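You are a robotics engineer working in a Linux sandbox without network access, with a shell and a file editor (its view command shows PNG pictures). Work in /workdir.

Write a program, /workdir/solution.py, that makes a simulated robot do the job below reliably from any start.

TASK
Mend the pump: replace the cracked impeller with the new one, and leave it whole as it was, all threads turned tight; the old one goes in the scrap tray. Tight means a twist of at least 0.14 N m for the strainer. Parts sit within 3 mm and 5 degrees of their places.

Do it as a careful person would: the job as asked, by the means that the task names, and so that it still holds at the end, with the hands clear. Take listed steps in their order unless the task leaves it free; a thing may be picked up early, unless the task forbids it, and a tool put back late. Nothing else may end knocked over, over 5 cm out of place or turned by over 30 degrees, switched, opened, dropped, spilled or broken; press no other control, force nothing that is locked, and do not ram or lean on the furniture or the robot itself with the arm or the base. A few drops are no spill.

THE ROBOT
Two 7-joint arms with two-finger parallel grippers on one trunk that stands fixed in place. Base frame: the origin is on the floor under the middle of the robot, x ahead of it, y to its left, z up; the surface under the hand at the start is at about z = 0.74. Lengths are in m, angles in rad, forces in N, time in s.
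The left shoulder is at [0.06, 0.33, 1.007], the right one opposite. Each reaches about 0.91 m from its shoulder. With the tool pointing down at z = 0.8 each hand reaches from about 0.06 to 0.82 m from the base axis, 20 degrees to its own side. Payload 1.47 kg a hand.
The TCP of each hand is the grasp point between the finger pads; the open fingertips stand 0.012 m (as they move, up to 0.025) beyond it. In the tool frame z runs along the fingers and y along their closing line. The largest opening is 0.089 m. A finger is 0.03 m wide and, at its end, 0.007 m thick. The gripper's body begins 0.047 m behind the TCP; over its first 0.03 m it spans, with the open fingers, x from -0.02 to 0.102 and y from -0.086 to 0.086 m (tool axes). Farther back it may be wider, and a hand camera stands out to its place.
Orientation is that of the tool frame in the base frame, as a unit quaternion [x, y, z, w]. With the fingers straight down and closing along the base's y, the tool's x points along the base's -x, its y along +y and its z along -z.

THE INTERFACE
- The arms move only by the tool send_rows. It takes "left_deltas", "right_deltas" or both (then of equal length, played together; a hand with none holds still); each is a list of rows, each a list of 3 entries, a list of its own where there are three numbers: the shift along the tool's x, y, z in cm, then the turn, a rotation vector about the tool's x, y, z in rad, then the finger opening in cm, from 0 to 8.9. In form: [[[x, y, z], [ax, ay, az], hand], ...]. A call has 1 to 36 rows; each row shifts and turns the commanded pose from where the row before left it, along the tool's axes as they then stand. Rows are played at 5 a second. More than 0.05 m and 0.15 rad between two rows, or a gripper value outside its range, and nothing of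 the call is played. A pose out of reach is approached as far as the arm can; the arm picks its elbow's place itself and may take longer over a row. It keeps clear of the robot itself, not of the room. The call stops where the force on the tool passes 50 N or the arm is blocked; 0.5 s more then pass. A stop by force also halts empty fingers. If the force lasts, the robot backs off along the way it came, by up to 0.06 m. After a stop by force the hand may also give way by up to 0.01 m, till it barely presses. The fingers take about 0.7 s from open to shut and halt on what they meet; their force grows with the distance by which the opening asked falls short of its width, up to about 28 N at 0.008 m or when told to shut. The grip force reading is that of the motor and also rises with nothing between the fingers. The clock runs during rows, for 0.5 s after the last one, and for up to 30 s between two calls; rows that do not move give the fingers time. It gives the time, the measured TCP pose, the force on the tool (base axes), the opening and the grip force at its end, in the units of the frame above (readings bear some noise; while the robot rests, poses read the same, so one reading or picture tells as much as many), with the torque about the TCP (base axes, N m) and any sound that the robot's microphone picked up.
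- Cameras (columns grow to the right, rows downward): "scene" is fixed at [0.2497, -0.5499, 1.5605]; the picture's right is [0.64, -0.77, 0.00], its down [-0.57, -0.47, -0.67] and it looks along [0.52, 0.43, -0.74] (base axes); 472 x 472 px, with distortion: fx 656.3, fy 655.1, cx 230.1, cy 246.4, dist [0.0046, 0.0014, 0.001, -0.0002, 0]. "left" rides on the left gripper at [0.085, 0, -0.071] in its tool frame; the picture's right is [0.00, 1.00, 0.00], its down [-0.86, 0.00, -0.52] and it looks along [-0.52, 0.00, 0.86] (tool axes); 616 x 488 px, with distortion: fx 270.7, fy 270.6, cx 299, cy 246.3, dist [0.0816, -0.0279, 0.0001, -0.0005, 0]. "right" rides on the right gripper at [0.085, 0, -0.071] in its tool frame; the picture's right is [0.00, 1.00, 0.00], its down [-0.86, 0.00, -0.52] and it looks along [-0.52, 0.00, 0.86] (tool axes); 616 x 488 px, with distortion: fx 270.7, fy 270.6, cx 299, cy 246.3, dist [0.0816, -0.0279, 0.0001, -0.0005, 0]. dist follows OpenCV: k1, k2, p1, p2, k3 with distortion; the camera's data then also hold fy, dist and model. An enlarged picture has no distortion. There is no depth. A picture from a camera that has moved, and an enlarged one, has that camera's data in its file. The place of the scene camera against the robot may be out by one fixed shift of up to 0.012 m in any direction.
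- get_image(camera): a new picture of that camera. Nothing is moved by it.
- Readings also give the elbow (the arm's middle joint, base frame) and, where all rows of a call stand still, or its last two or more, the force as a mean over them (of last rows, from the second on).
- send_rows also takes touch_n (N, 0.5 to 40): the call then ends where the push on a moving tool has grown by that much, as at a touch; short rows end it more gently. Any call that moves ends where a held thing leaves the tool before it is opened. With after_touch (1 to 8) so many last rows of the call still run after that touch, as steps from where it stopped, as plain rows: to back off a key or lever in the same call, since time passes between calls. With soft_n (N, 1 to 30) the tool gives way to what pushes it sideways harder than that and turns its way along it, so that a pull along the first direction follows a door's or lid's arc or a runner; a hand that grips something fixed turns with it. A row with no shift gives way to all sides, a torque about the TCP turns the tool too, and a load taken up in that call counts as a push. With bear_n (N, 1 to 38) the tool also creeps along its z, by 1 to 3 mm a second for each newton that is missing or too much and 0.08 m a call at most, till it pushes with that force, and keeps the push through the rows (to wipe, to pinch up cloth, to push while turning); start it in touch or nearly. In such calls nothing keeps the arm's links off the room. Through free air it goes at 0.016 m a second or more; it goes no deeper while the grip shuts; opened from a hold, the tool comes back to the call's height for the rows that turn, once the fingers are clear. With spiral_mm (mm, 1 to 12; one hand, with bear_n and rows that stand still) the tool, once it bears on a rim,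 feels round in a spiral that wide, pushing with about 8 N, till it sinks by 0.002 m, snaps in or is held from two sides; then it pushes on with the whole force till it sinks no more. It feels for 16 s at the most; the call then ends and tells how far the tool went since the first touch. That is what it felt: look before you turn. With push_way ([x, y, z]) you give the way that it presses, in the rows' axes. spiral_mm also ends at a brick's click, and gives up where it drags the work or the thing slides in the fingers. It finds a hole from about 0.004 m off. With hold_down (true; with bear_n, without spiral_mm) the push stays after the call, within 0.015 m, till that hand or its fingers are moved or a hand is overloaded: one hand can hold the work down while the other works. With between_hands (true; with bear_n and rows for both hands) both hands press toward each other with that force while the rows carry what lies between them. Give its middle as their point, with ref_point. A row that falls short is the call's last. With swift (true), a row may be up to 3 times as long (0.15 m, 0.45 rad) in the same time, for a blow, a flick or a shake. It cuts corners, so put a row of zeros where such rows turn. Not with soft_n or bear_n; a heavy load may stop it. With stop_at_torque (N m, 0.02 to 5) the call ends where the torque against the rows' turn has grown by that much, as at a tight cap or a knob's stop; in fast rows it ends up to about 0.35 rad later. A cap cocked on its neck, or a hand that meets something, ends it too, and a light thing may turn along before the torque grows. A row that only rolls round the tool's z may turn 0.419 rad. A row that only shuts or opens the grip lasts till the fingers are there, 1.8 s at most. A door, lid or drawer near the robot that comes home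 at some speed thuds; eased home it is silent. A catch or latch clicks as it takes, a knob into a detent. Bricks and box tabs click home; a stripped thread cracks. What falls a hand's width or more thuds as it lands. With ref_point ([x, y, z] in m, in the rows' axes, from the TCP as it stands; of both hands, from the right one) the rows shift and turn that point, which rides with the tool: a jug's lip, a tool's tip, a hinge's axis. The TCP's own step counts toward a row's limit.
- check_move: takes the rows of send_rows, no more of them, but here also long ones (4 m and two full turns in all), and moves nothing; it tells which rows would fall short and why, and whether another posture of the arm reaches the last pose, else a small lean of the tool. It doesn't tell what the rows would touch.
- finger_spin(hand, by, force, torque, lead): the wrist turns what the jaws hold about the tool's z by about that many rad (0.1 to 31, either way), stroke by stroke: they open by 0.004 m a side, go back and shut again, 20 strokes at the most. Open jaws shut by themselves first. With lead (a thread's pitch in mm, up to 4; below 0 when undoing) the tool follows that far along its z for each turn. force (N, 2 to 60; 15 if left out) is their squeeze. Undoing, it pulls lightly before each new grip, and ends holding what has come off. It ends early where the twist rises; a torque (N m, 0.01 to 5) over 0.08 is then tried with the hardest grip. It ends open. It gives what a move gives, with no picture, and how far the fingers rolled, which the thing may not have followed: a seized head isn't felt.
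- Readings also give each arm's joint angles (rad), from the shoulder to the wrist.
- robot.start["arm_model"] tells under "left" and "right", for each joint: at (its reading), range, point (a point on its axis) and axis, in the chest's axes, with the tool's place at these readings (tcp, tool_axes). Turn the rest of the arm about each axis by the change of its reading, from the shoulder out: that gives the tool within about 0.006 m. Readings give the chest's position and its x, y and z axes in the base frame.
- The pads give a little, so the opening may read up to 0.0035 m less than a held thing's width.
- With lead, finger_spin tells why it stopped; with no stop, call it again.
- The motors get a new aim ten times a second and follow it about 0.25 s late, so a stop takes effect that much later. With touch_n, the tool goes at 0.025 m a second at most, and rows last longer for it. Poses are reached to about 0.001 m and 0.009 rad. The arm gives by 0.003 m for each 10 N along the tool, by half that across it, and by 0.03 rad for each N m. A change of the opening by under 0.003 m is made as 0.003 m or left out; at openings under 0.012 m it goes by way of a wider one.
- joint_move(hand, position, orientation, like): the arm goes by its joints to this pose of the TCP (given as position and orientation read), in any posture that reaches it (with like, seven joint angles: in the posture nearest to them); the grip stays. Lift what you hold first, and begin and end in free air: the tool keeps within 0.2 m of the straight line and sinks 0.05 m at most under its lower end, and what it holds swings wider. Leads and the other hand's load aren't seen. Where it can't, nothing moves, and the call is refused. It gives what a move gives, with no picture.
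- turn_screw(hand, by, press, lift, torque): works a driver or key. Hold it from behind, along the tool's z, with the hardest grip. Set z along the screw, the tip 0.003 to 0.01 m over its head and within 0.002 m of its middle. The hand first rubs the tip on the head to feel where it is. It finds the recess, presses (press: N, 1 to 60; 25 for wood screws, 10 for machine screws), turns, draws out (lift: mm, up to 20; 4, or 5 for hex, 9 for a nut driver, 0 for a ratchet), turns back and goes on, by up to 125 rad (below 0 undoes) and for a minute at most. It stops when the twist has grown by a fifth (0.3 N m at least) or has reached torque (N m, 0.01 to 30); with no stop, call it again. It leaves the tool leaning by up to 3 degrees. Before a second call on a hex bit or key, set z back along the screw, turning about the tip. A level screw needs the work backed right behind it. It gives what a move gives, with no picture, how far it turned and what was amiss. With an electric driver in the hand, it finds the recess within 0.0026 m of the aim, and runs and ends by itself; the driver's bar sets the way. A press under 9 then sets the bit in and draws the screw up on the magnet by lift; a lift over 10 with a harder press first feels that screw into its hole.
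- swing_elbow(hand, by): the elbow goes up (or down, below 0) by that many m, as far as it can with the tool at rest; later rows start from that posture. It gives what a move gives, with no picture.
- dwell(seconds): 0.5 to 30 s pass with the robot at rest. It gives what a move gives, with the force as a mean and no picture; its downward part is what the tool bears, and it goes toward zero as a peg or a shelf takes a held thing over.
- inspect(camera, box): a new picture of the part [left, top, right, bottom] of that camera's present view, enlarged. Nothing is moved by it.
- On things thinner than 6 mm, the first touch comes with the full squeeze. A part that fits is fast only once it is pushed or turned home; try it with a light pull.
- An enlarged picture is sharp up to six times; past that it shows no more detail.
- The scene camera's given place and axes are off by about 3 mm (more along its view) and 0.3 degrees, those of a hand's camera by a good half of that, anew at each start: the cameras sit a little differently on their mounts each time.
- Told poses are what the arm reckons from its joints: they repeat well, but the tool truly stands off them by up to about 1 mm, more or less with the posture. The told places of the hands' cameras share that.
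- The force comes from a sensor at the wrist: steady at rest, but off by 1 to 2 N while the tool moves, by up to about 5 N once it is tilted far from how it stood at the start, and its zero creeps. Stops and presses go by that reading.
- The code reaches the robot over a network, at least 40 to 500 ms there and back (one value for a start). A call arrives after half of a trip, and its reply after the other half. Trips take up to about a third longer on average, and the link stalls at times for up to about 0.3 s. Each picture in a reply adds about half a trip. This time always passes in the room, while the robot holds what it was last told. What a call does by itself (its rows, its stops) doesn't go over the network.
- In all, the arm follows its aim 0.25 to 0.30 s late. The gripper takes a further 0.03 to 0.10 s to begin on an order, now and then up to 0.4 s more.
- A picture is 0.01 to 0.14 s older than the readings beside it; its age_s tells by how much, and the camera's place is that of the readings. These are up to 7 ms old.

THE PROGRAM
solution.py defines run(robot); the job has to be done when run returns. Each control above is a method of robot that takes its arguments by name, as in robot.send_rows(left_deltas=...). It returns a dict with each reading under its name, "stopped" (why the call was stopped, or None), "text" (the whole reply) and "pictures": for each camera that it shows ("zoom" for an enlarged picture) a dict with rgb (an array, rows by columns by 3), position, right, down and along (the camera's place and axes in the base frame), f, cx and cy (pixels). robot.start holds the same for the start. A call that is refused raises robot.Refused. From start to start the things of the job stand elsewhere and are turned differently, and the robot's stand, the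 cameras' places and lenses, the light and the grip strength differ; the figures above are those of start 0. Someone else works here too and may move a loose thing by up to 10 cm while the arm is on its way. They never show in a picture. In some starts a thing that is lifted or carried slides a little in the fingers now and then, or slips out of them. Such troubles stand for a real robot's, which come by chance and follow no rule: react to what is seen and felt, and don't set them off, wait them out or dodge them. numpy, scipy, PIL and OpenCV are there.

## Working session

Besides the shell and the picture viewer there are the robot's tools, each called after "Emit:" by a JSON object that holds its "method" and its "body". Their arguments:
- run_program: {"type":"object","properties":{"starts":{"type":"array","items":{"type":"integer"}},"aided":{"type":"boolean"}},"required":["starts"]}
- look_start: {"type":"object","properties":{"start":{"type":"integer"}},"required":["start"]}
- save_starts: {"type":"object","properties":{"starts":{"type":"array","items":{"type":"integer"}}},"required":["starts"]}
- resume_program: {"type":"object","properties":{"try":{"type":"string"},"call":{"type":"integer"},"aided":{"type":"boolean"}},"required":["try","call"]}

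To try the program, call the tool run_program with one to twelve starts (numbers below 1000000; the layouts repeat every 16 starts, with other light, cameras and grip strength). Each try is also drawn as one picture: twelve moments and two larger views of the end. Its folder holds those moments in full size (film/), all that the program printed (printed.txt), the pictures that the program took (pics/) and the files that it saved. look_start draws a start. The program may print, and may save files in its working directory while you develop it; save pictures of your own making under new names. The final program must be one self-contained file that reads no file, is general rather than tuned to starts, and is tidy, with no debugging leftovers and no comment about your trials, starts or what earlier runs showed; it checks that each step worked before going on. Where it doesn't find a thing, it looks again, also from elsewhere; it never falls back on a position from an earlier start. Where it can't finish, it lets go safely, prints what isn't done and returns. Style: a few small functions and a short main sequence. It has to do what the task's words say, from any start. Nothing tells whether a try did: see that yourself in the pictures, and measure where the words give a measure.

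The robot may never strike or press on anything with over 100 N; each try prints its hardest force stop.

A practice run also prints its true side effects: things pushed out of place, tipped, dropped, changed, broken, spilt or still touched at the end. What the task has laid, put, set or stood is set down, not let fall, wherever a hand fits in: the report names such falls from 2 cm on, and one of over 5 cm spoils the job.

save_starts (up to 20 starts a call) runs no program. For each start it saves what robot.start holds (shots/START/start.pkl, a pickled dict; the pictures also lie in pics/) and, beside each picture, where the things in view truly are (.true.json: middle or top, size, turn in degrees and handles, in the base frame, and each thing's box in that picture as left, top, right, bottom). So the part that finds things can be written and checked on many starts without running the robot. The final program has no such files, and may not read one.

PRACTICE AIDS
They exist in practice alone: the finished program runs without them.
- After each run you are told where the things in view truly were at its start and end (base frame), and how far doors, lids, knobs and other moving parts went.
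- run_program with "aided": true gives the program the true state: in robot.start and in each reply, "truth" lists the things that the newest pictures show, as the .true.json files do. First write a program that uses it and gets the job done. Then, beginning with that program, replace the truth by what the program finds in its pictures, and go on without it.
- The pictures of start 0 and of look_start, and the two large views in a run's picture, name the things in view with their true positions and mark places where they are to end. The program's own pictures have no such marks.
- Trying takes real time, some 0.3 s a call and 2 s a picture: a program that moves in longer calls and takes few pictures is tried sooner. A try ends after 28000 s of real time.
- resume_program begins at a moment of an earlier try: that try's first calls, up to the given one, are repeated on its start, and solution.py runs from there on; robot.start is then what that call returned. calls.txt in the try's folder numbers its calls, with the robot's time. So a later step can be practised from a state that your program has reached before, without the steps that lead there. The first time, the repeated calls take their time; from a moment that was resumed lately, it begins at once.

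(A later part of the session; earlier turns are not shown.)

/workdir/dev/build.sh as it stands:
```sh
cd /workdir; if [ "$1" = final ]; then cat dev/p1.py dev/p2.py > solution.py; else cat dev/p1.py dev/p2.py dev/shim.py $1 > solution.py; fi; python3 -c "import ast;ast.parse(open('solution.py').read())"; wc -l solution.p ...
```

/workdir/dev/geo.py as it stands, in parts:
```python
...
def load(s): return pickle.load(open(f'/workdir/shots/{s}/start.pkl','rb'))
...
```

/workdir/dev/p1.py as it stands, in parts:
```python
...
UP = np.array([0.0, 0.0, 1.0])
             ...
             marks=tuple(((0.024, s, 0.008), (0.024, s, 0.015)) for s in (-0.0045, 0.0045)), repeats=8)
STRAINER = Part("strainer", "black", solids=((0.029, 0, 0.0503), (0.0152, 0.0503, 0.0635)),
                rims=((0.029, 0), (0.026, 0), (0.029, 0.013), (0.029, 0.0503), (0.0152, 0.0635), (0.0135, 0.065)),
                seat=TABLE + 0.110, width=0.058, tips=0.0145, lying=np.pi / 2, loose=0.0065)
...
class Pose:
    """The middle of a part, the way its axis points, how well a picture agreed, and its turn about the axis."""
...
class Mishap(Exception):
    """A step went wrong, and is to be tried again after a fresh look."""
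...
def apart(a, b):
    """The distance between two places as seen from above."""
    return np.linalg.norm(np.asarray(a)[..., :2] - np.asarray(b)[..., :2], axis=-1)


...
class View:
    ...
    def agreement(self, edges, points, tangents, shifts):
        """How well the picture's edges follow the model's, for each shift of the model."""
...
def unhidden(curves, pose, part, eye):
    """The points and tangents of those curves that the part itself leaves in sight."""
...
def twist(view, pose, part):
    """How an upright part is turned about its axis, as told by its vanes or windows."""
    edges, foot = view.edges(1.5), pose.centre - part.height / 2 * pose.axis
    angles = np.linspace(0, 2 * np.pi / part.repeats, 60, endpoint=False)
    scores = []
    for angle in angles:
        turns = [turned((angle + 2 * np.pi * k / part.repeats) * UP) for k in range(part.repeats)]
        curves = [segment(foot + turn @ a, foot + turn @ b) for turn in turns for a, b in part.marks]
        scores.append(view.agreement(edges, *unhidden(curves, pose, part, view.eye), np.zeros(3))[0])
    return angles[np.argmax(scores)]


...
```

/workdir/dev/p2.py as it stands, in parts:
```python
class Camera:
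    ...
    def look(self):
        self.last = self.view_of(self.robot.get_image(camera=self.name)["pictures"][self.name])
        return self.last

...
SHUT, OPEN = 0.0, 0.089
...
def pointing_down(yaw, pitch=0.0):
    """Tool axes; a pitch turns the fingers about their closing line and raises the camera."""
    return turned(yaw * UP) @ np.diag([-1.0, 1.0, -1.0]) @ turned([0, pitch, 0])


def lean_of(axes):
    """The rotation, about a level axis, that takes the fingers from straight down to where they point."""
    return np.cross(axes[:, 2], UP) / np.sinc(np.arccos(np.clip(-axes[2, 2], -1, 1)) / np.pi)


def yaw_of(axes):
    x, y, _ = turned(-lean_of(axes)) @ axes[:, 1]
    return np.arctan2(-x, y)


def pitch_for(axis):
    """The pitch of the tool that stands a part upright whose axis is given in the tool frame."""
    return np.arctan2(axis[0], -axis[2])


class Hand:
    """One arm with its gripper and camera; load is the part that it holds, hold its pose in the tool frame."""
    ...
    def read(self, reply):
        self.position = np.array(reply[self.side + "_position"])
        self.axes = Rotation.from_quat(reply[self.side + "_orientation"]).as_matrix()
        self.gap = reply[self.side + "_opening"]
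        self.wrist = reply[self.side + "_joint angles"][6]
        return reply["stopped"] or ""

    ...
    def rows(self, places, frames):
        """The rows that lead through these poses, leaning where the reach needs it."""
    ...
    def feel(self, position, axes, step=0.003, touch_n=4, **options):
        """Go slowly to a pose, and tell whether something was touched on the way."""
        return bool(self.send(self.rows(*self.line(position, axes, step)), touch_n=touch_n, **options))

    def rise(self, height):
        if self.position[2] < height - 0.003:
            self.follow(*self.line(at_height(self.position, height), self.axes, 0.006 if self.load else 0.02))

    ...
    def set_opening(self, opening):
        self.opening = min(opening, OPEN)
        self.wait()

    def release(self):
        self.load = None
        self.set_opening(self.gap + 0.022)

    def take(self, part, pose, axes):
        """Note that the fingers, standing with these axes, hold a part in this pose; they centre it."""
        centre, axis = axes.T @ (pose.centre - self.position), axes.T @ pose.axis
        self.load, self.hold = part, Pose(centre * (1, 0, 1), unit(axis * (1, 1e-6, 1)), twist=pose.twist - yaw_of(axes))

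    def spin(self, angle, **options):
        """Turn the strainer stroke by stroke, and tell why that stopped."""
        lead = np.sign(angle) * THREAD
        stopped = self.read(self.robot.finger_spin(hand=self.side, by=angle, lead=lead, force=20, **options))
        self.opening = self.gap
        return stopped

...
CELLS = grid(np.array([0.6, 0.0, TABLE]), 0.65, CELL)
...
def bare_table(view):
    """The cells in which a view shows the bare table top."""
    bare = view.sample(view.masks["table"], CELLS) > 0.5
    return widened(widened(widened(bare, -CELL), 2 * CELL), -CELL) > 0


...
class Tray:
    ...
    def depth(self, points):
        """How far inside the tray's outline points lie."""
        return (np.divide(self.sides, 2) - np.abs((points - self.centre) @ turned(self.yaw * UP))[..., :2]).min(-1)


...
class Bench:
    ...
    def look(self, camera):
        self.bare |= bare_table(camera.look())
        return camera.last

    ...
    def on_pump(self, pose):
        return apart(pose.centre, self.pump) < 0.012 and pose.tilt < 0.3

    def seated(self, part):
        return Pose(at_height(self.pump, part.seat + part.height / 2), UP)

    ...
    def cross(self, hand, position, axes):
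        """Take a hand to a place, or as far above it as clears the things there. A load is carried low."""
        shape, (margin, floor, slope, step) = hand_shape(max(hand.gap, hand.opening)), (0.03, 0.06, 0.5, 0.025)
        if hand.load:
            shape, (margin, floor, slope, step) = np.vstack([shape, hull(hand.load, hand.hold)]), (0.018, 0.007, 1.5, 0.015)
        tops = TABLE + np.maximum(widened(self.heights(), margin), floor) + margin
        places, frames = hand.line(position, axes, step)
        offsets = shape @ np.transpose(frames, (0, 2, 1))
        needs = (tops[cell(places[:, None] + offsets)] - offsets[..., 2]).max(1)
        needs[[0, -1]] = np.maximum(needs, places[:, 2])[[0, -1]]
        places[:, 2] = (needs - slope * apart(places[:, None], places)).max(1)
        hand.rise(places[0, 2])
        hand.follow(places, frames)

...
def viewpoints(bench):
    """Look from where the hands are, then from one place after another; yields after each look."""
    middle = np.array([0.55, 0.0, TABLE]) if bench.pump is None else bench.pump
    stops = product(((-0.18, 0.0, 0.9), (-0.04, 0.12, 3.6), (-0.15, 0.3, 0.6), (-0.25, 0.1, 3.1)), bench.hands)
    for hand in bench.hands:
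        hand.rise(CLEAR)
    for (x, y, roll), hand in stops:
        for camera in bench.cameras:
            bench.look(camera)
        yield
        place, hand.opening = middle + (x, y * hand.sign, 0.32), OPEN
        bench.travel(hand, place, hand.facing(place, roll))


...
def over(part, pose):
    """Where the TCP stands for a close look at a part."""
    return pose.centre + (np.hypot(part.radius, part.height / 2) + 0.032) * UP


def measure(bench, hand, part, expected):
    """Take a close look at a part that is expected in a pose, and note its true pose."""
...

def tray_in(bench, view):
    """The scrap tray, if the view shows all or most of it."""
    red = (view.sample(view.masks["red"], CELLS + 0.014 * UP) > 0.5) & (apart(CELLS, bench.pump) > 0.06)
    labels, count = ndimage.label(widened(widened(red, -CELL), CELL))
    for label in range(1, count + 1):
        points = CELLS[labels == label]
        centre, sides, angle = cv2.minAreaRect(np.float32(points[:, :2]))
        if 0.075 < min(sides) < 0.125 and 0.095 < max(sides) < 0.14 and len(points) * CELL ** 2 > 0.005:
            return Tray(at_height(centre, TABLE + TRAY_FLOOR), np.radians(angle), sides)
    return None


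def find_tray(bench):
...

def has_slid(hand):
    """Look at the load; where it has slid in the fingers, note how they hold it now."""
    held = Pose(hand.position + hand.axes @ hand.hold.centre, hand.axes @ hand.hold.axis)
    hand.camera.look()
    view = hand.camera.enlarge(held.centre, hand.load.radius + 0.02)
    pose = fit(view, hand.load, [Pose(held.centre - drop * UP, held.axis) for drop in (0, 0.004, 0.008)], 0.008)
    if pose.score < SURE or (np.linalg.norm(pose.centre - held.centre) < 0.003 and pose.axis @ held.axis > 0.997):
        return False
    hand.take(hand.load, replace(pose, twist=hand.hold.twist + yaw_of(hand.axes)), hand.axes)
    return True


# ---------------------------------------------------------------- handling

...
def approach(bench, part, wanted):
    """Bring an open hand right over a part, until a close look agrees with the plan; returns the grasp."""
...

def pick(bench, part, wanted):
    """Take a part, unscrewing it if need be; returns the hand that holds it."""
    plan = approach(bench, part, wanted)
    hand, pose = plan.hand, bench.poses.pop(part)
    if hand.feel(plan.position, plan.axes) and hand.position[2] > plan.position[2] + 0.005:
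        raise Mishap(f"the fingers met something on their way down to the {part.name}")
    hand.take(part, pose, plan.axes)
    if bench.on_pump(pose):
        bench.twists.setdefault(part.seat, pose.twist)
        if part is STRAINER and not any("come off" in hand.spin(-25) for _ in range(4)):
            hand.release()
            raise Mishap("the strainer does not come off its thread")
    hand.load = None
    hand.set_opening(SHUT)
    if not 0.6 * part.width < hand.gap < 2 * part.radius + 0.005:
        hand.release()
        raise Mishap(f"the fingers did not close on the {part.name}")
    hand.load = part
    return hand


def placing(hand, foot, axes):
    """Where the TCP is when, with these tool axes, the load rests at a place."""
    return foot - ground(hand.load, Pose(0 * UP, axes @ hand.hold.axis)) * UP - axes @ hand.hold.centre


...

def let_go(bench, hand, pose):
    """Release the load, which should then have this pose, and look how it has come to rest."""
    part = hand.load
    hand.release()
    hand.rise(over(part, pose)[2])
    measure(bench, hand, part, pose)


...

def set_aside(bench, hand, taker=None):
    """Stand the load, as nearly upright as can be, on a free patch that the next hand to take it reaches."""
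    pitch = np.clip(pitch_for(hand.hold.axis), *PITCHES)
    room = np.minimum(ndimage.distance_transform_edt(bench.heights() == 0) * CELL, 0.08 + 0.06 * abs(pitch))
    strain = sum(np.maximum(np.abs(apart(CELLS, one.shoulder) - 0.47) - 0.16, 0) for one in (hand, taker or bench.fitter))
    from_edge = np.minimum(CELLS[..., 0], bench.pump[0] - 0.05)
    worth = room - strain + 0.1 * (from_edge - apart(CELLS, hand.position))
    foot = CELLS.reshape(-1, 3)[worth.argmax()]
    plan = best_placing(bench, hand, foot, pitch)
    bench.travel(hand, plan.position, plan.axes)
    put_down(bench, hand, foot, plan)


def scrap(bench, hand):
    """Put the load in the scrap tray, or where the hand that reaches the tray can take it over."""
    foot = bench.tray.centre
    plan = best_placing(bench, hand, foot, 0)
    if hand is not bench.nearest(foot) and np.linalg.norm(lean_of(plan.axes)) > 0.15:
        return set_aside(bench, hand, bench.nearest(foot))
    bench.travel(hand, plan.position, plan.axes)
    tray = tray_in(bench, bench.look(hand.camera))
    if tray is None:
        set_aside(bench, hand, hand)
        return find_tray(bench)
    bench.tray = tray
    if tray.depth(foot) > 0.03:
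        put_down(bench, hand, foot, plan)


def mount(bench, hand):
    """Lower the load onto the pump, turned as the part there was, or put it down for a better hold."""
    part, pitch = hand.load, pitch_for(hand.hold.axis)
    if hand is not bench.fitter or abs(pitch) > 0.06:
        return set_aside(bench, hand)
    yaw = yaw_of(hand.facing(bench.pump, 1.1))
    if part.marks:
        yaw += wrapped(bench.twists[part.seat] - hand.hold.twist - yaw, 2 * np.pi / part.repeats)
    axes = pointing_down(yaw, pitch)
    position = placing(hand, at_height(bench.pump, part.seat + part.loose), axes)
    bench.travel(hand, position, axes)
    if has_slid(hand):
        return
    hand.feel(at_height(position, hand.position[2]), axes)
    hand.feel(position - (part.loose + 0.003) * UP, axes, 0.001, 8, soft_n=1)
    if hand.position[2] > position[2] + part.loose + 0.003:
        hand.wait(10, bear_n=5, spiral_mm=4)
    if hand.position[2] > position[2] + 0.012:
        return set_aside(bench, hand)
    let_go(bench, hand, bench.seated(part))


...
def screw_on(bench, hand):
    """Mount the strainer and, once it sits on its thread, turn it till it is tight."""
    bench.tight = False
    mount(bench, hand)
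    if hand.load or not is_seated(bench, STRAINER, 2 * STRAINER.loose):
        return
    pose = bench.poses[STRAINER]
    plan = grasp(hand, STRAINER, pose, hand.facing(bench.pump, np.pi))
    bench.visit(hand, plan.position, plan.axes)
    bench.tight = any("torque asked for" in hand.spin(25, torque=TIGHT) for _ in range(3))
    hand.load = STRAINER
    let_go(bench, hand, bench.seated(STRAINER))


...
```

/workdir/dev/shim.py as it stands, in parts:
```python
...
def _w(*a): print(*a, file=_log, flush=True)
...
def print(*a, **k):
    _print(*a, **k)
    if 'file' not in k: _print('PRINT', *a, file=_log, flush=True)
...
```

```bash
cd /workdir && python3 - <<'EOF'
s=open('dev/p1.py').read()
s=s.replace("""solids=((0.029, 0, 0.0503), (0.0152, 0.0503, 0.0635)),
                rims=((0.029, 0), (0.026, 0), (0.029, 0.013), (0.029, 0.0503), (0.0152, 0.0635), (0.0135, 0.065)),""","""solids=((0.0293, 0, 0.0503), (0.0154, 0.0503, 0.0635)),
                rims=((0.0293, 0), (0.0263, 0), (0.0293, 0.013), (0.0293, 0.0503), (0.0154, 0.0635), (0.0137, 0.065)),""")
s=s.replace("""        scores.append(view.agreement(edges, *unhidden(curves, pose, part, view.eye), np.zeros(3))[0])
""","""        points, tangents = unhidden(curves, pose, part, view.eye)
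        scores.append(view.agreement(edges, points, tangents, np.zeros(3))[0] if len(points) else 0)
""")
open('dev/p1.py','w').write(s)
s=open('dev/p2.py').read()
a=s.index("def has_slid"); b=s.index("# ---------------------------------------------------------------- handling")
s=s[:a]+s[b:]
a=s.index("    def take(self"); b=s.index("    def spin(self")
s=s[:a]+s[b:]
s=s.replace("""        place, hand.opening = middle + (x, y * hand.sign, 0.32), OPEN
""","""        place = middle + (x, y * hand.sign, 0.32)
""")
a=s.index("def pick("); b=s.index("def placing(")
s=s[:a]+'''def pick(bench, part, wanted):
    """Take a part, unscrewing it if need be; returns the hand that holds it."""
    plan = approach(bench, part, wanted)
    hand, pose = plan.hand, bench.poses.pop(part)
    if hand.feel(plan.position, plan.axes) and hand.position[2] > plan.position[2] + 0.005:
        raise Mishap(f"the fingers met something on their way down to the {part.name}")
    centre, pitch = plan.axes.T @ (pose.centre - hand.position), pitch_for(plan.axes.T @ pose.axis)
    hand.hold = Pose(centre * (1, 0, 1), pointing_down(0, pitch).T @ UP, twist=pose.twist - yaw_of(hand.axes))
    if bench.on_pump(pose):
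        bench.twists.setdefault(part.seat, pose.twist)
    stuck = part is STRAINER and bench.on_pump(pose) and not any("come off" in hand.spin(-25) for _ in range(4))
    hand.set_opening(SHUT)
    if stuck or not 0.6 * part.width < hand.gap < 2 * part.radius + 0.005:
        hand.release()
        raise Mishap(f"the {part.name} could not be taken")
    hand.load = part
    return hand


'''+s[b:]
a=s.index("def let_go("); b=s.index("def set_aside(")
s=s[:a]+'''def let_go(bench, hand, part, pose):
    """Release a part, which should then have this pose, and look how it has come to rest."""
    hand.release()
    hand.rise(over(part, pose)[2])
    measure(bench, hand, part, pose)


def put_down(bench, hand, foot, plan):
    """Lower the load till it rests, and let go."""
    if not hand.feel(plan.position - 0.012 * UP, plan.axes, 0.002, 3) or hand.position[2] > plan.position[2] + 0.02:
        bench.bare &= apart(CELLS, foot) > 0.04
        raise Mishap(f"the {hand.load.name} did not meet the surface where it should")
    let_go(bench, hand, hand.load, Pose(foot + hand.load.height / 2 * UP, UP))


'''+s[b:]
s=s.replace("""    tray = tray_in(bench, bench.look(hand.camera))
    if tray is None:
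        set_aside(bench, hand, hand)
        return find_tray(bench)
    bench.tray = tray
    if tray.depth(foot) > 0.03:
        put_down(bench, hand, foot, plan)
""","""    if bare_table(hand.camera.look())[bench.tray.depth(CELLS) > 0.005].mean() > 0.04:
        print("the scrap tray has been moved")
        return find_tray(bench)
    put_down(bench, hand, foot, plan)
""")
s=s.replace("""    if has_slid(hand):
        return
""","")
s=s.replace("""    part, pitch = hand.load, pitch_for(hand.hold.axis)
    if hand is not bench.fitter or abs(pitch) > 0.06:""","""    part, pitch = hand.load, pitch_for(hand.hold.axis)
    if hand is not bench.fitter or abs(pitch) > 0.06:""")
s=s.replace("    let_go(bench, hand, bench.seated(part))","    let_go(bench, hand, part, bench.seated(part))")
s=s.replace("""    hand.load = STRAINER
    let_go(bench, hand, bench.seated(STRAINER))""","""    let_go(bench, hand, STRAINER, bench.seated(STRAINER))""")
s=s.replace("(0.018, 0.007, 1.5, 0.015)","(0.018, 0.012, 1.5, 0.015)")
s=s.replace("""def tray_in(bench, view):
    \"\"\"The scrap tray, if the view shows all or most of it.\"\"\"""","""def tray_in(bench, view):
    \"\"\"The scrap tray, if the view shows all or most of it.\"\"\"""")
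open('dev/p2.py','w').write(s)
EOF
cat > dev/drops.py <<'EOF'


# ======== development only: my own test drops ========
_rng = {}
_send = Hand.send
def _dropping(self, rows, **options):
    if 'r' not in _rng: _rng['r'] = np.random.default_rng(int(abs(np.sum(self.robot.start['right_position'])) * 1e5) + SEED); _rng['n'] = 0
    if self.load and not options and len(rows) > 2 and _rng['n'] < MAXDROPS:
        hits = np.flatnonzero(_rng['r'].random(len(rows)) < P_DROP)
        if len(hits):
            i = hits[0]; _rng['n'] += 1
            rr = [[(100 * a).tolist(), b.tolist(), 0.0] for a, b in rows[:i + 2]][-36:] if i < 34 else None
            if rr:
                for r in rr[i:]: r[2] = round(min(100 * self.gap + 1.0, 8.9), 2)
                self.read(self.robot.send_rows(**{self.side + "_deltas": rr}))
                _w('INJECTED DROP')
                return _send(self, [(np.zeros(3), np.zeros(3))])
    return _send(self, rows, **options)
Hand.send = _dropping
SEED, P_DROP, MAXDROPS = 1, 0.03, 4
EOF
python3 - <<'EOF'
exec(open('/workdir/dev/p1.py').read()); exec(open('/workdir/dev/p2.py').read())
for p in (0,0.4,1.0,-0.44,2.7): print(p, pitch_for(pointing_down(0,p).T@UP), lean_of(pointing_down(0.5,p)), yaw_of(pointing_down(0.5,p)))
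EOF
sh dev/build.sh dev/drops.py
```

```text
0 0.0 [ 0. -0.  0.] 0.5
0.4 0.39999999999999997 [-0.19177022  0.35103302  0.        ] 0.5
1.0 1.0 [-0.47942554  0.87758256  0.        ] 0.5
-0.44 -0.44 [ 0.21094724 -0.38613633  0.        ] 0.5
2.7 2.7 [-1.29444895  2.36947292  0.        ] 0.5
1046 solution.py
```

Emit:
{"method": "run_program", "body": {"starts": [32,33,34,35,36,37], "aided": true}}

```text
start 32: the program ran to its end; ended at 521 s after 183 calls; force stops 0; side effects: none; picture: runs/014_start32/film.png
truly, at the start (base frame, m): new impeller middle [0.631, -0.296, 0.751], turned -70.0 degrees; pump cover middle [0.67, -0.14, 0.878], turned -90.0 degrees; strainer middle [0.67, -0.14, 0.883], turned -90.0 degrees; scrap tray top [0.608, 0.043, 0.744], turned -125.0 degrees; call insert middle [0.365, 0.02, 0.771], turned -86.0 degrees
truly, at the end (base frame, m): pump cover middle [0.67, -0.14, 0.878], turned -5.0 degrees; strainer middle [0.67, -0.14, 0.883], turned 84.0 degrees; cracked impeller middle [0.603, 0.042, 0.755], turned -73.0 degrees; scrap tray top [0.608, 0.043, 0.744], turned -125.0 degrees; leaflet middle [0.832, -0.237, 0.873], turned -95.0 degrees; scrap tray middle [0.608, 0.043, 0.751], turned -125.0 degrees; call insert middle [0.365, 0.02, 0.771], turned -86.0 degrees
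the pump cover slipped out of the fingers; trying again
the pump cover slipped out of the fingers; trying again
the pump cover slipped out of the fingers; trying again
the pump cover slipped out of the fingers; trying again
The pump is mended.

start 33: the program ran to its end; ended at 262 s after 123 calls; force stops 0; side effects: none; picture: runs/014_start33/film.png
truly, at the start (base frame, m): new impeller middle [0.43, -0.098, 0.751], turned -15.0 degrees; pump cover middle [0.62, -0.04, 0.878], turned -90.0 degrees; strainer middle [0.62, -0.04, 0.883], turned -90.0 degrees; scrap tray top [0.642, 0.169, 0.744], turned -109.0 degrees; call insert middle [0.315, 0.12, 0.771], turned -86.0 degrees; mouthpiece middle [0.6, -0.44, 0.754], turned -90.0 degrees
truly, at the end (base frame, m): new impeller middle [0.43, -0.098, 0.751], turned -15.0 degrees; pump cover middle [0.603, -0.36, 0.756], turned -33.0 degrees; strainer middle [0.877, -0.407, 0.77], turned 155.0 degrees; cracked impeller middle [0.62, -0.041, 0.879], turned -115.0 degrees; scrap tray top [0.642, 0.169, 0.744], turned -109.0 degrees; call insert middle [0.315, 0.12, 0.771], turned -86.0 degrees
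the right hand did not get to [ 0.621 -0.041  0.95 ]: out of reach; trying again
the strainer slipped out of the fingers; trying again
Stopped, as the strainer was not found. Not done: take off the strainer, take off the cover, scrap the cracked impeller, fit the new impeller, put the cover back, screw the strainer on.

start 34: the program ran to its end; ended at 792 s after 264 calls; force stops 0; side effects: none; picture: runs/014_start34/film.png
truly, at the start (base frame, m): new impeller middle [0.546, -0.161, 0.751], turned -167.0 degrees; pump cover middle [0.67, -0.04, 0.878], turned -90.0 degrees; strainer middle [0.67, -0.04, 0.883], turned -90.0 degrees; scrap tray top [0.601, 0.125, 0.744], turned -101.0 degrees; call insert middle [0.365, 0.12, 0.771], turned -86.0 degrees; scrap tray middle [0.601, 0.125, 0.751], turned -101.0 degrees
truly, at the end (base frame, m): pump cover middle [0.671, -0.04, 0.878], turned -136.0 degrees; strainer middle [0.67, -0.04, 0.883], turned 105.0 degrees; cracked impeller middle [0.603, 0.122, 0.755], turned -130.0 degrees; scrap tray top [0.601, 0.125, 0.744], turned -101.0 degrees; leaflet middle [0.875, -0.136, 0.873], turned -79.0 degrees; scrap tray middle [0.601, 0.125, 0.751], turned -101.0 degrees; call insert middle [0.365, 0.12, 0.771], turned -86.0 degrees
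the cracked impeller slipped out of the fingers; trying again
the new impeller slipped out of the fingers; trying again
the right hand met something on its way down; trying again
the right hand met something on its way down; trying again
the right hand met something on its way down; trying again
the right hand met something on its way down; trying again
the right hand met something on its way down; trying again
the new impeller is not where it was thought to be; trying again
the pump cover slipped out of the fingers; trying again
the pump cover did not meet the surface where it should; trying again
The pump is mended.

start 35: the program ran to its end; ended at 620 s after 228 calls; force stops 0; side effects: call leaflet was pushed out of place; picture: runs/014_start35/film.png
truly, at the start (base frame, m): new impeller middle [0.624, -0.273, 0.751], turned 6.0 degrees; pump cover middle [0.62, -0.04, 0.878], turned -90.0 degrees; strainer middle [0.62, -0.04, 0.883], turned -90.0 degrees; scrap tray top [0.695, 0.165, 0.744], turned -76.0 degrees; call insert middle [0.315, 0.12, 0.771], turned -86.0 degrees
truly, at the end (base frame, m): new impeller middle [0.62, -0.04, 0.879], turned 28.0 degrees; strainer middle [0.571, -0.206, 0.772], turned -101.0 degrees; cracked impeller middle [0.699, 0.162, 0.755], turned -73.0 degrees; scrap tray top [0.695, 0.165, 0.744], turned -76.0 degrees; call insert middle [0.315, 0.12, 0.771], turned -86.0 degrees
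the pump cover slipped out of the fingers; trying again
the cracked impeller slipped out of the fingers; trying again
the right hand met something on its way down; trying again
the right hand met something on its way down; trying again
the right hand met something on its way down; trying again
the right hand met something on its way down; trying again
the right hand met something on its way down; trying again
the pump cover is not where it was thought to be; trying again
the left hand did not get to [ 0.936 -0.43   1.084]: out of reach; trying again
the right hand met something on its way down; trying again
the right hand met something on its way down; trying again
the pump cover is not where it was thought to be; trying again
Stopped, as the pump cover was not found. Not done: put the cover back, screw the strainer on.

start 36: the program ran to its end; ended at 323 s after 110 calls; force stops 0; side effects: impeller old was dropped, not set down; picture: runs/014_start36/film.png
truly, at the start (base frame, m): new impeller middle [0.473, -0.183, 0.751], turned -25.0 degrees; pump cover middle [0.67, -0.14, 0.878], turned -90.0 degrees; strainer middle [0.67, -0.14, 0.883], turned -90.0 degrees; scrap tray top [0.693, 0.07, 0.744], turned -51.0 degrees; call insert middle [0.365, 0.02, 0.771], turned -86.0 degrees
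truly, at the end (base frame, m): new impeller middle [0.473, -0.183, 0.751], turned -25.0 degrees; pump cover middle [0.568, -0.363, 0.756], turned 21.0 degrees; strainer middle [0.687, -0.306, 0.772], turned -82.0 degrees; cracked impeller middle [0.571, 0.016, 0.753], turned 75.0 degrees; scrap tray top [0.693, 0.07, 0.744], turned -51.0 degrees; leaflet middle [0.928, -0.146, 0.873], turned -93.0 degrees; scrap tray middle [0.693, 0.07, 0.751], turned -51.0 degrees
the pump cover slipped out of the fingers; trying again
the cracked impeller slipped out of the fingers; trying again
the cracked impeller is not where it was thought to be; trying again
the right hand met something on its way down; trying again
the right hand met something on its way down; trying again
the left hand did not get to [ 0.871 -0.326  1.092]: out of reach; trying again
the left hand did not get to [ 0.78  -0.216  1.088]: out of reach; trying again
the left hand did not get to [ 0.778 -0.214  1.095]: out of reach; trying again
the left hand did not get to [ 0.777 -0.214  1.095]: out of reach; trying again
the left hand did not get to [ 0.775 -0.212  1.094]: out of reach; trying again
the left hand did not get to [ 0.774 -0.212  1.108]: out of reach; trying again
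the left hand did not get to [ 0.774 -0.211  1.107]: out of reach; trying again
the left hand did not get to [ 0.773 -0.21   1.107]: out of reach; trying again
the left hand did not get to [ 0.772 -0.209  1.107]: out of reach; trying again
the left hand did not get to [ 0.772 -0.208  1.107]: out of reach; trying again
Stopped, as the cracked impeller could not be put in its place. Not done: scrap the cracked impeller, fit the new impeller, put the cover back, screw the strainer on.

start 37: the program ran to its end; ended at 601 s after 211 calls; force stops 0; side effects: none; picture: runs/014_start37/film.png
truly, at the start (base frame, m): new impeller middle [0.741, -0.034, 0.751], turned -9.0 degrees; pump cover middle [0.62, -0.04, 0.878], turned -90.0 degrees; strainer middle [0.62, -0.04, 0.883], turned -90.0 degrees; scrap tray top [0.74, 0.15, 0.744], turned -80.0 degrees; call insert middle [0.315, 0.12, 0.771], turned -86.0 degrees; mouthpiece middle [0.6, -0.44, 0.754], turned -90.0 degrees
truly, at the end (base frame, m): pump cover middle [0.619, -0.04, 0.878], turned -1.0 degrees; strainer middle [0.62, -0.04, 0.883], turned 75.0 degrees; cracked impeller middle [0.743, 0.145, 0.755], turned -103.0 degrees; scrap tray top [0.74, 0.15, 0.744], turned -80.0 degrees; scrap tray middle [0.74, 0.15, 0.751], turned -80.0 degrees; leaflet middle [0.927, 0.019, 0.873], turned -88.0 degrees; call insert middle [0.315, 0.12, 0.771], turned -86.0 degrees
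the cracked impeller slipped out of the fingers; trying again
the new impeller slipped out of the fingers; trying again
the new impeller slipped out of the fingers; trying again
the new impeller slipped out of the fingers; trying again
The pump is mended.
```

```bash
cd /workdir && cat > dev/lg.sh <<'EOF'
# usage: lg.sh run pattern before after
grep -m${5:-1} -B$3 -A$4 "$2" runs/$1/log.txt | sed 's/F=\[[^]]*\] //;s/gf=[^ ]* //;s/axis=/ax=/;s/stopped in row//' | cut -c1-${W:-185}
EOF
sh dev/lg.sh 014_start33 "out of reach" 6 60
```

```text
    truth #28 strainer [0.62, -0.04, 0.894] yaw=-29.0 tilt=2 z=[0.86, 0.927]
#29 t=133 take_off>pick>set_opening>wait>_dropping r p=[ 0.6207 -0.0407  0.8976] yaw=24 tilt=1.1 op=0.0572 q=[ 0.1  0.7  0.6  1.4 -0.4  1.2 -2.8]  
#30 t=134 take_off>set_aside>cross>rise>_dropping r p=[ 0.6208 -0.0405  0.9216] yaw=24 tilt=1.1 op=0.0672 q=[ 0.1  0.7  0.6  1.3 -0.4  1.3 -2.8]  
    truth #30 strainer [0.62, -0.04, 0.889] yaw=-28.0 tilt=0 z=[0.856, 0.921]
INJECTED DROP
#31 t=136 take_off>set_aside>cross>rise>_dropping r p=[ 0.6208 -0.0406  0.9215] yaw=24 tilt=1.1 op=0.058 q=[ 0.1  0.7  0.6  1.3 -0.4  1.3 -2.8]  
PRINT the right hand did not get to [ 0.621 -0.041  0.95 ]: out of reach; trying again
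#32 t=138 take_off>set_aside>cross>rise>_dropping r p=[ 0.6206 -0.0405  0.9495] yaw=24 tilt=0.9 op=0.058 q=[ 0.1  0.7  0.6  1.3 -0.4  1.3 -2.9]  
    truth #32 strainer [0.62, -0.04, 0.917] yaw=-28.0 tilt=0 z=[0.884, 0.949]
#33 t=140 take_off>set_aside>cross>_dropping r p=[ 0.6209 -0.0886  0.9504] yaw=-22 tilt=0.8 op=0.0 q=[ 0.   0.5  0.5  1.4 -0.3  1.2 -2.2] STOP  7 (right hand): the held thing left the t
    truth #33 pump cover [0.616, -0.267, 0.768] yaw=-85.0 tilt=35 z=[0.735, 0.8]
    truth #33 strainer [0.623, -0.228, 0.794] yaw=-16.0 tilt=54 z=[0.749, 0.839]
INJECTED DROP
#34 t=141 take_off>set_aside>cross>_dropping r p=[ 0.6209 -0.0887  0.9503] yaw=-21 tilt=0.7 op=0.0 q=[ 0.   0.5  0.5  1.4 -0.3  1.3 -2.2]  
    truth #34 pump cover [0.603, -0.36, 0.756] yaw=-33.0 tilt=0 z=[0.74, 0.773]
    truth #34 strainer [0.748, -0.349, 0.769] yaw=155.0 tilt=90 z=[0.736, 0.802]
PRINT the strainer slipped out of the fingers; trying again
#35 t=142 take_off>find>viewpoints>rise>_dropping r p=[ 0.6207 -0.0883  0.9593] yaw=-21 tilt=0.7 op=0.0 q=[ 0.   0.5  0.5  1.4 -0.3  1.3 -2.2]  
    truth #35 strainer [0.855, -0.397, 0.77] yaw=157.0 tilt=92 z=[0.728, 0.812]
    truth #36 strainer [0.861, -0.399, 0.77] yaw=156.0 tilt=93 z=[0.728, 0.812]
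    truth #37 strainer [0.87, -0.403, 0.77] yaw=156.0 tilt=94 z=[0.732, 0.808]
    truth #37 cracked impeller [0.62, -0.041, 0.879] yaw=-115.0 tilt=0 z=[0.868, 0.891]
    truth #38 strainer [0.873, -0.405, 0.77] yaw=155.0 tilt=94 z=[0.736, 0.805]
    truth #39 strainer [0.877, -0.407, 0.77] yaw=155.0 tilt=93 z=[0.74, 0.801]
    fit6 #39 strainer [1.2228 0.0458 0.7708] ax=[-0.2   0.98 -0.03] score=0.21 err=[345.8076 452.8274   0.7713] tilt=93
    fit7 #40 strainer [0.7626 0.4992 0.7556] ax=[-0.15 -0.95  0.28] score=0.30 err=[-114.442   906.1697  -14.3903] tilt=93
    fit8 #41 strainer [0.7484 0.4333 0.7703] ax=[ 0.17  0.93 -0.33] score=0.38 err=[-128.6493  840.2794    0.349 ] tilt=93
    fit9 #42 strainer [0.6416 0.2018 0.7695] ax=[-0.99  0.16  0.04] score=0.41 err=[-235.4344  608.8113   -0.5385] tilt=93
    fit10 #43 strainer [0.5237 0.5219 0.7608] ax=[-0.29  0.94  0.16] score=0.28 err=[-353.3484  928.8663   -9.1973] tilt=93
    fit11 #44 strainer [ 0.9141 -0.2074  0.7624] ax=[-0.42 -0.79  0.45] score=0.24 err=[ 37.1437 199.6243  -7.6278] tilt=93
#45 t=154 take_off>find>viewpoints>cross>_dropping r p=[ 0.2992 -0.3599  1.1194] yaw=-36 tilt=0.2 op=0.0 q=[-0.3 -0.8  0.1  2.2  0.1  1.7 -2.7]  
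#46 t=159 take_off>find>viewpoints>cross>_dropping l p=[ 0.4402 -0.041   1.0609] yaw=7 tilt=0.1 op=0.0888 q=[ 0.7  0.2  0.   1.5 -0.   1.4 -2.2]  
    fit12 #50 strainer [ 0.9688 -0.2525  0.7652] ax=[-0.99 -0.08  0.07] score=0.23 err=[ 91.7724 154.4613  -4.7539] tilt=93
    fit13 #51 strainer [0.373  0.4969 0.7707] ax=[-0.99 -0.14  0.01] score=0.39 err=[-503.9531  903.8816    0.7   ] tilt=93
    fit14 #52 strainer [ 0.9084 -0.2166  0.7732] ax=[-0.43 -0.76  0.48] score=0.27 err=[ 31.4328 190.4341   3.2308] tilt=93
    fit15 #53 strainer [ 1.0321 -0.0603  0.7688] ax=[-0.49 -0.87  0.04] score=0.18 err=[155.1262 346.7491  -1.2332] tilt=93
    fit16 #54 strainer [ 1.0221 -0.1338  0.7702] ax=[-1.   -0.02  0.03] score=0.14 err=[145.0991 273.1807   0.2129] tilt=93
    fit17 #55 strainer [ 0.9359 -0.0498  0.7688] ax=[-0.16  0.99  0.  ] score=0.11 err=[ 58.9216 357.1842  -1.1892] tilt=93
#56 t=170 take_off>find>viewpoints>cross>_dropping l p=[0.3008 0.3611 1.1188] yaw=35 tilt=0.1 op=0.0888 q=[ 0.4 -0.8 -0.3  2.2 -0.2  1.7 -2.4]  
#57 t=174 take_off>find>viewpoints>cross>_dropping r p=[ 0.4409 -0.0398  1.0606] yaw=-14 tilt=0.3 op=0.0 q=[-0.1  0.   0.7  1.8  0.   1.4 -2.2]  
    fit18 #61 strainer [ 0.8889 -0.2483  0.8084] ax=[-0.42 -0.74  0.53] score=0.30 err=[ 11.918  158.6685  38.3646] tilt=93
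    fit19 #62 strainer [ 0.5909 -0.4382  0.7671] ax=[-0.16  0.98  0.14] score=0.12 err=[-286.105   -31.2342   -2.8601] tilt=93
    fit20 #63 strainer [ 0.6032 -0.4386  0.7692] ax=[-0.53  0.85 -0.03] score=0.12 err=[-273.768   -31.6294   -0.7594] tilt=93
    fit21 #64 strainer [ 0.6024 -0.4376  0.7729] ax=[-0.52  0.84 -0.15] score=0.12 err=[-274.5715  -30.6046    2.8799] tilt=93
    fit22 #65 strainer [ 0.9353 -0.0513  0.77  ] ax=[-0.15  0.99 -0.01] score=0.11 err=[ 58.314  355.7353   0.0149] tilt=93
    fit23 #66 strainer [0.7187 0.5318 0.777 ] ax=[-0.99  0.14 -0.  ] score=0.17 err=[-158.3286  938.8082    7.0222] tilt=93
#67 t=186 take_off>find>viewpoints>cross>_dropping r p=[ 0.2997 -0.3611  1.1172] yaw=-36 tilt=0.7 op=0.0 q=[-0.3 -0.8  0.1  2.2  0.1  1.7 -2.7]  
#68 t=191 take_off>find>viewpoints>cross>_dropping l p=[0.582  0.0807 1.0608] yaw=-179 tilt=0.3 op=0.0888 q=[ 0.3  0.4  0.1  1.3 -0.1  1.5  0.5]  
    fit24 #72 strainer [ 0.9625 -0.235   0.7675] ax=[-0.95 -0.3   0.12] score=0.21 err=[ 85.4786 171.9823  -2.5   ] tilt=93
    fit25 #73 strainer [ 0.2202 -0.3561  0.7691] ax=[ 0.74 -0.68 -0.  ] score=0.33 err=[-656.7963   50.8619   -0.8848] tilt=93
    fit26 #74 strainer [ 0.907  -0.2209  0.7792] ax=[ 0.36  0.9  -0.26] score=0.18 err=[ 29.9749 186.1125   9.2404] tilt=93
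    fit27 #75 strainer [ 1.0308 -0.0618  0.7713] ax=[-0.52 -0.85  0.01] score=0.16 err=[153.8327 345.2347   1.2942] tilt=93
    fit28 #76 strainer [ 0.1386 -0.3106  0.7751] ax=[-1.    0.   -0.01] score=0.28 err=[-738.3655   96.4034    5.1222] tilt=93
    fit29 #77 strainer [ 0.9171 -0.0129  0.769 ] ax=[-0.16 -0.99  0.01] score=0.10 err=[ 40.1494 394.0744  -1.0096] tilt=93
#78 t=203 take_off>find>viewpoints>cross>_dropping l p=[0.3001 0.3602 1.1212] yaw=36 tilt=0.2 op=0.0888 q=[ 0.4 -0.8 -0.3  2.2 -0.2  1.7 -2.4]  
#79 t=208 take_off>find>viewpoints>cross>_dropping r p=[ 0.5805 -0.1601  1.0588] yaw=172 tilt=0.3 op=0.0 q=[-0.5  0.4  1.   1.5 -0.3  1.5  0.7]  
    fit30 #83 strainer [0.6042 0.3251 0.7696] ax=[-1.   0.1 -0. ] score=0.38 err=[-272.8407  732.075    -0.4199] tilt=93
    fit31 #84 strainer [0.6121 0.3698 0.7669] ax=[-0.08 -0.98  0.16] score=0.37 err=[-264.882   776.8404   -3.1255] tilt=93
    fit32 #85 strainer [ 0.2217 -0.2663  0.7719] ax=[ 0.01  0.02 -1.  ] score=0.21 err=[-655.2741  140.6693    1.9163] tilt=93
    fit33 #86 strainer [ 0.8974 -0.2028  0.7701] ax=[ 0.28 -0.95  0.09] score=0.18 err=[ 20.4433 204.223    0.0542] tilt=93
    fit34 #87 strainer [0.1395 0.3122 0.7708] ax=[-0.98  0.15  0.12] score=0.24 err=[-737.5054  719.1677    0.7977] tilt=93
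    fit35 #88 strainer [ 0.9304 -0.0551  0.7735] ax=[-0.19  0.98  0.01] score=0.08 err=[ 53.4162 351.8613   3.4829] tilt=93
#89 t=220 take_off>find>viewpoints>cross>_dropping r p=[ 0.2998 -0.3596  1.12  ] yaw=-36 tilt=0.2 op=0.0 q=[-0.3 -0.8  0.1  2.2  0.1  1.7 -2.8]  
#90 t=223 take_off>find>viewpoints>cross>_dropping l p=[0.4704 0.2592 1.0609] yaw=25 tilt=0.3 op=0.0888 q=[ 0.6 -0.2 -0.3  2.  -0.1  1.4 -2.5]  
    fit36 #94 strainer [ 0.9667 -0.2592  0.7675] ax=[ 0.01 -1.   -0.02] score=0.25 err=[ 89.6906 147.8262  -2.4639] tilt=93
    fit37 #95 strainer [ 0.8973 -0.1907  0.7613] ax=[-0.22  0.97 -0.03] score=0.17 err=[ 20.272  216.3007  -8.7233] tilt=93
    fit38 #96 strainer [ 1.0301 -0.0693  0.7626] ax=[-0.95 -0.32  0.  ] score=0.19 err=[153.0846 337.7469  -7.4151] tilt=93
```

```bash
cd /workdir && W=165 sh dev/lg.sh 014_start34 "met something" 18 22 | sed 's/q=\[[^]]*\] //'; echo; W=165 sh dev/lg.sh 014_start34 "did not meet" 22 8 | sed 's/q=\[[^]]*\] //'
```

```text
PRINT the new impeller slipped out of the fingers; trying again
#103 t=281 put_on>is_seated>find>viewpoints>rise>_dropping r p=[ 0.6549 -0.0571  0.9589] yaw=-47 tilt=0.1 op=0.0  
    fit17 #107 new impeller [1.1604 0.1173 0.7537] ax=[-0.19 -0.98 -0.01] score=0.37 err=[780.4466 185.2616   2.7211] tilt=0
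    fit18 #108 new impeller [0.9117 0.0781 0.7551] ax=[-0.15  0.77 -0.62] score=0.35 err=[531.7261 146.1374   4.112 ] tilt=0
    fit19 #109 new impeller [ 0.8433 -0.4415  0.7554] ax=[-0.89 -0.05 -0.45] score=0.46 err=[ 463.3365 -373.5405    4.4391] tilt=0
    fit20 #110 new impeller [1.1601 0.0207 0.7535] ax=[-0.31  0.77 -0.56] score=0.10 err=[780.1254  88.743    2.5136] tilt=0
    fit21 #111 new impeller [ 0.6731 -0.486   0.7487] ax=[-0.95  0.01 -0.31] score=0.12 err=[ 293.1395 -417.9549   -2.3226] tilt=0
    fit22 #112 new impeller [0.7554 0.0284 0.7534] ax=[ 0.07 -0.87 -0.49] score=0.32 err=[375.3967  96.396    2.3746] tilt=0
#113 t=295 put_on>pick>approach>visit>cross>_dropping r p=[ 0.7941 -0.3403  1.054 ] yaw=88 tilt=18.5 op=0.06  
    truth #113 leaflet [0.919, -0.64, 0.873] yaw=-90.0 tilt=0 z=[0.74, 1.005]
#114 t=299 put_on>pick>approach>visit>cross>_dropping r p=[ 0.8438 -0.4425  1.0679] yaw=6 tilt=33.0 op=0.06  
    truth #114 leaflet [0.875, -0.136, 0.873] yaw=-79.0 tilt=0 z=[0.74, 1.005]
#115 t=307 put_on>pick>approach>visit>feel>_dropping r p=[ 0.8449 -0.4425  0.8906] yaw=6 tilt=27.7 op=0.06  
    truth #115 leaflet [0.919, -0.64, 0.873] yaw=-90.0 tilt=0 z=[0.74, 1.005]
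    truth #115 leaflet [0.875, -0.136, 0.873] yaw=-79.0 tilt=0 z=[0.74, 1.005]
#116 t=310 put_on>pick>approach>visit>feel>_dropping r p=[ 0.8446 -0.4423  0.8409] yaw=6 tilt=25.9 op=0.06 STOP  12 (right han
    truth #116 leaflet [0.919, -0.64, 0.873] yaw=-90.0 tilt=0 z=[0.74, 1.005]
    truth #116 leaflet [0.875, -0.136, 0.873] yaw=-79.0 tilt=0 z=[0.74, 1.005]
PRINT the right hand met something on its way down; trying again
#117 t=313 put_on>pick>approach>visit>cross>rise>_dropping r p=[ 0.8452 -0.443   1.0762] yaw=7 tilt=33.6 op=0.06  
    truth #117 leaflet [0.919, -0.64, 0.873] yaw=-90.0 tilt=0 z=[0.74, 1.005]
    truth #117 leaflet [0.875, -0.136, 0.873] yaw=-79.0 tilt=0 z=[0.74, 1.005]
#118 t=319 put_on>pick>approach>visit>cross>_dropping r p=[ 0.8446 -0.4422  1.0793] yaw=-176 tilt=33.1 op=0.06  
    truth #118 leaflet [0.919, -0.64, 0.873] yaw=-90.0 tilt=0 z=[0.74, 1.005]
    truth #118 leaflet [0.875, -0.136, 0.873] yaw=-79.0 tilt=0 z=[0.74, 1.005]
#119 t=327 put_on>pick>approach>visit>feel>_dropping r p=[ 0.8453 -0.4416  0.9005] yaw=-177 tilt=28.1 op=0.06  
    truth #119 leaflet [0.919, -0.64, 0.873] yaw=-90.0 tilt=0 z=[0.74, 1.005]
    truth #119 leaflet [0.875, -0.136, 0.873] yaw=-79.0 tilt=0 z=[0.74, 1.005]
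#120 t=331 put_on>pick>approach>visit>feel>_dropping r p=[ 0.8462 -0.4401  0.8385] yaw=-177 tilt=26.4 op=0.06 STOP  15 (right 
    truth #120 leaflet [0.922, -0.64, 0.873] yaw=-91.0 tilt=0 z=[0.74, 1.005]
    truth #120 leaflet [0.875, -0.136, 0.873] yaw=-79.0 tilt=0 z=[0.74, 1.005]
PRINT the right hand met something on its way down; trying again
#121 t=334 put_on>pick>approach>visit>cross>rise>_dropping r p=[ 0.8459 -0.4401  1.0765] yaw=-176 tilt=32.8 op=0.06  
    truth #121 leaflet [0.922, -0.64, 0.873] yaw=-91.0 tilt=0 z=[0.74, 1.005]
    truth #121 leaflet [0.875, -0.136, 0.873] yaw=-79.0 tilt=0 z=[0.74, 1.005]
#122 t=340 put_on>pick>approach>visit>cross>_dropping r p=[ 0.8452 -0.441   1.0792] yaw=7 tilt=34.4 op=0.06  
    truth #122 leaflet [0.922, -0.64, 0.873] yaw=-91.0 tilt=0 z=[0.74, 1.005]
    truth #122 leaflet [0.875, -0.136, 0.873] yaw=-79.0 tilt=0 z=[0.74, 1.005]
#123 t=348 put_on>pick>approach>visit>feel>_dropping r p=[ 0.8443 -0.4417  0.8992] yaw=7 tilt=28.4 op=0.06  
    truth #123 leaflet [0.922, -0.64, 0.873] yaw=-91.0 tilt=0 z=[0.74, 1.005]
    truth #123 leaflet [0.875, -0.136, 0.873] yaw=-79.0 tilt=0 z=[0.74, 1.005]

    fit31 #183 pump cover [ 0.6222 -0.3042  0.757 ] ax=[ 0. -0.  1.] score=0.85 err=[ 0.2342 -0.2434  0.9709] tilt=0
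#184 t=502 put_on>pick>feel>_dropping r p=[ 0.6222 -0.3044  0.7743] yaw=-118 tilt=0.1 op=0.072  
#185 t=504 put_on>pick>set_opening>wait>_dropping r p=[ 0.6221 -0.3044  0.7742] yaw=-118 tilt=0.1 op=0.0464  
    truth #185 pump cover [0.622, -0.304, 0.757] yaw=-153.0 tilt=0 z=[0.74, 0.773]
#186 t=506 put_on>mount>cross>rise>_dropping r p=[ 0.6227 -0.3047  0.7949] yaw=-118 tilt=0.1 op=0.0564  
    truth #186 pump cover [0.621, -0.303, 0.756] yaw=-155.0 tilt=0 z=[0.74, 0.773]
INJECTED DROP
#187 t=508 put_on>mount>cross>rise>_dropping r p=[ 0.6224 -0.3044  0.7943] yaw=-118 tilt=0.1 op=0.0464  
    truth #187 pump cover [0.622, -0.304, 0.757] yaw=-155.0 tilt=0 z=[0.74, 0.774]
#188 t=512 put_on>mount>cross>_dropping r p=[ 0.6697 -0.0429  0.9474] yaw=-55 tilt=0.3 op=0.046  
    truth #188 pump cover [0.677, -0.055, 0.913] yaw=-106.0 tilt=55 z=[0.877, 0.95]
    truth #188 strainer [0.674, -0.197, 0.772] yaw=-108.0 tilt=0 z=[0.74, 0.805]
#189 t=513 put_on>mount>feel>_dropping r p=[ 0.6711 -0.0407  0.9476] yaw=-55 tilt=0.3 op=0.0464  
    truth #189 pump cover [0.68, -0.053, 0.914] yaw=-109.0 tilt=59 z=[0.877, 0.951]
#190 t=516 put_on>mount>feel>_dropping r p=[ 0.671  -0.0405  0.9473] yaw=-55 tilt=0.6 op=0.0464 STOP  9 (right hand): the forc
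    truth #190 pump cover [0.68, -0.053, 0.914] yaw=-110.0 tilt=59 z=[0.877, 0.951]
#191 t=533 put_on>mount>wait>_dropping r p=[ 0.6766 -0.0379  0.9416] yaw=-56 tilt=0.9 op=0.0464  {'the right tool went since t
    truth #191 pump cover [0.688, -0.054, 0.913] yaw=-135.0 tilt=82 z=[0.878, 0.948]
#192 t=537 put_on>mount>set_aside>cross>_dropping r p=[ 0.5645 -0.1715  0.8173] yaw=-80 tilt=0.3 op=0.0464  
    truth #192 pump cover [0.567, -0.191, 0.788] yaw=-159.0 tilt=82 z=[0.753, 0.824]
#193 t=540 put_on>mount>set_aside>put_down>feel>_dropping r p=[ 0.5646 -0.1699  0.7949] yaw=-80 tilt=0.3 op=0.0464 STOP  13 (r
    truth #193 pump cover [0.567, -0.19, 0.766] yaw=-160.0 tilt=82 z=[0.731, 0.801]
PRINT the pump cover did not meet the surface where it should; trying again
#194 t=544 put_on>mount>cross>rise>_dropping r p=[ 0.5646 -0.1701  0.8682] yaw=-80 tilt=0.3 op=0.0464  
    truth #194 pump cover [0.568, -0.19, 0.84] yaw=-160.0 tilt=82 z=[0.805, 0.875]
#195 t=548 put_on>mount>cross>_dropping r p=[ 0.6706 -0.041   0.9445] yaw=-56 tilt=0.3 op=0.0464  
    truth #195 pump cover [0.682, -0.057, 0.916] yaw=-135.0 tilt=82 z=[0.881, 0.951]
#196 t=549 put_on>mount>feel>_dropping r p=[ 0.6705 -0.0413  0.9442] yaw=-55 tilt=0.3 op=0.0464  
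    truth #196 pump cover [0.682, -0.057, 0.915] yaw=-135.0 tilt=82 z=[0.88, 0.951]
#197 t=551 put_on>mount>feel>_dropping r p=[ 0.6713 -0.041   0.9426] yaw=-55 tilt=0.2 op=0.0464 STOP  10 (right hand): the for
    truth #197 pump cover [0.682, -0.057, 0.914] yaw=-135.0 tilt=82 z=[0.879, 0.949]
```

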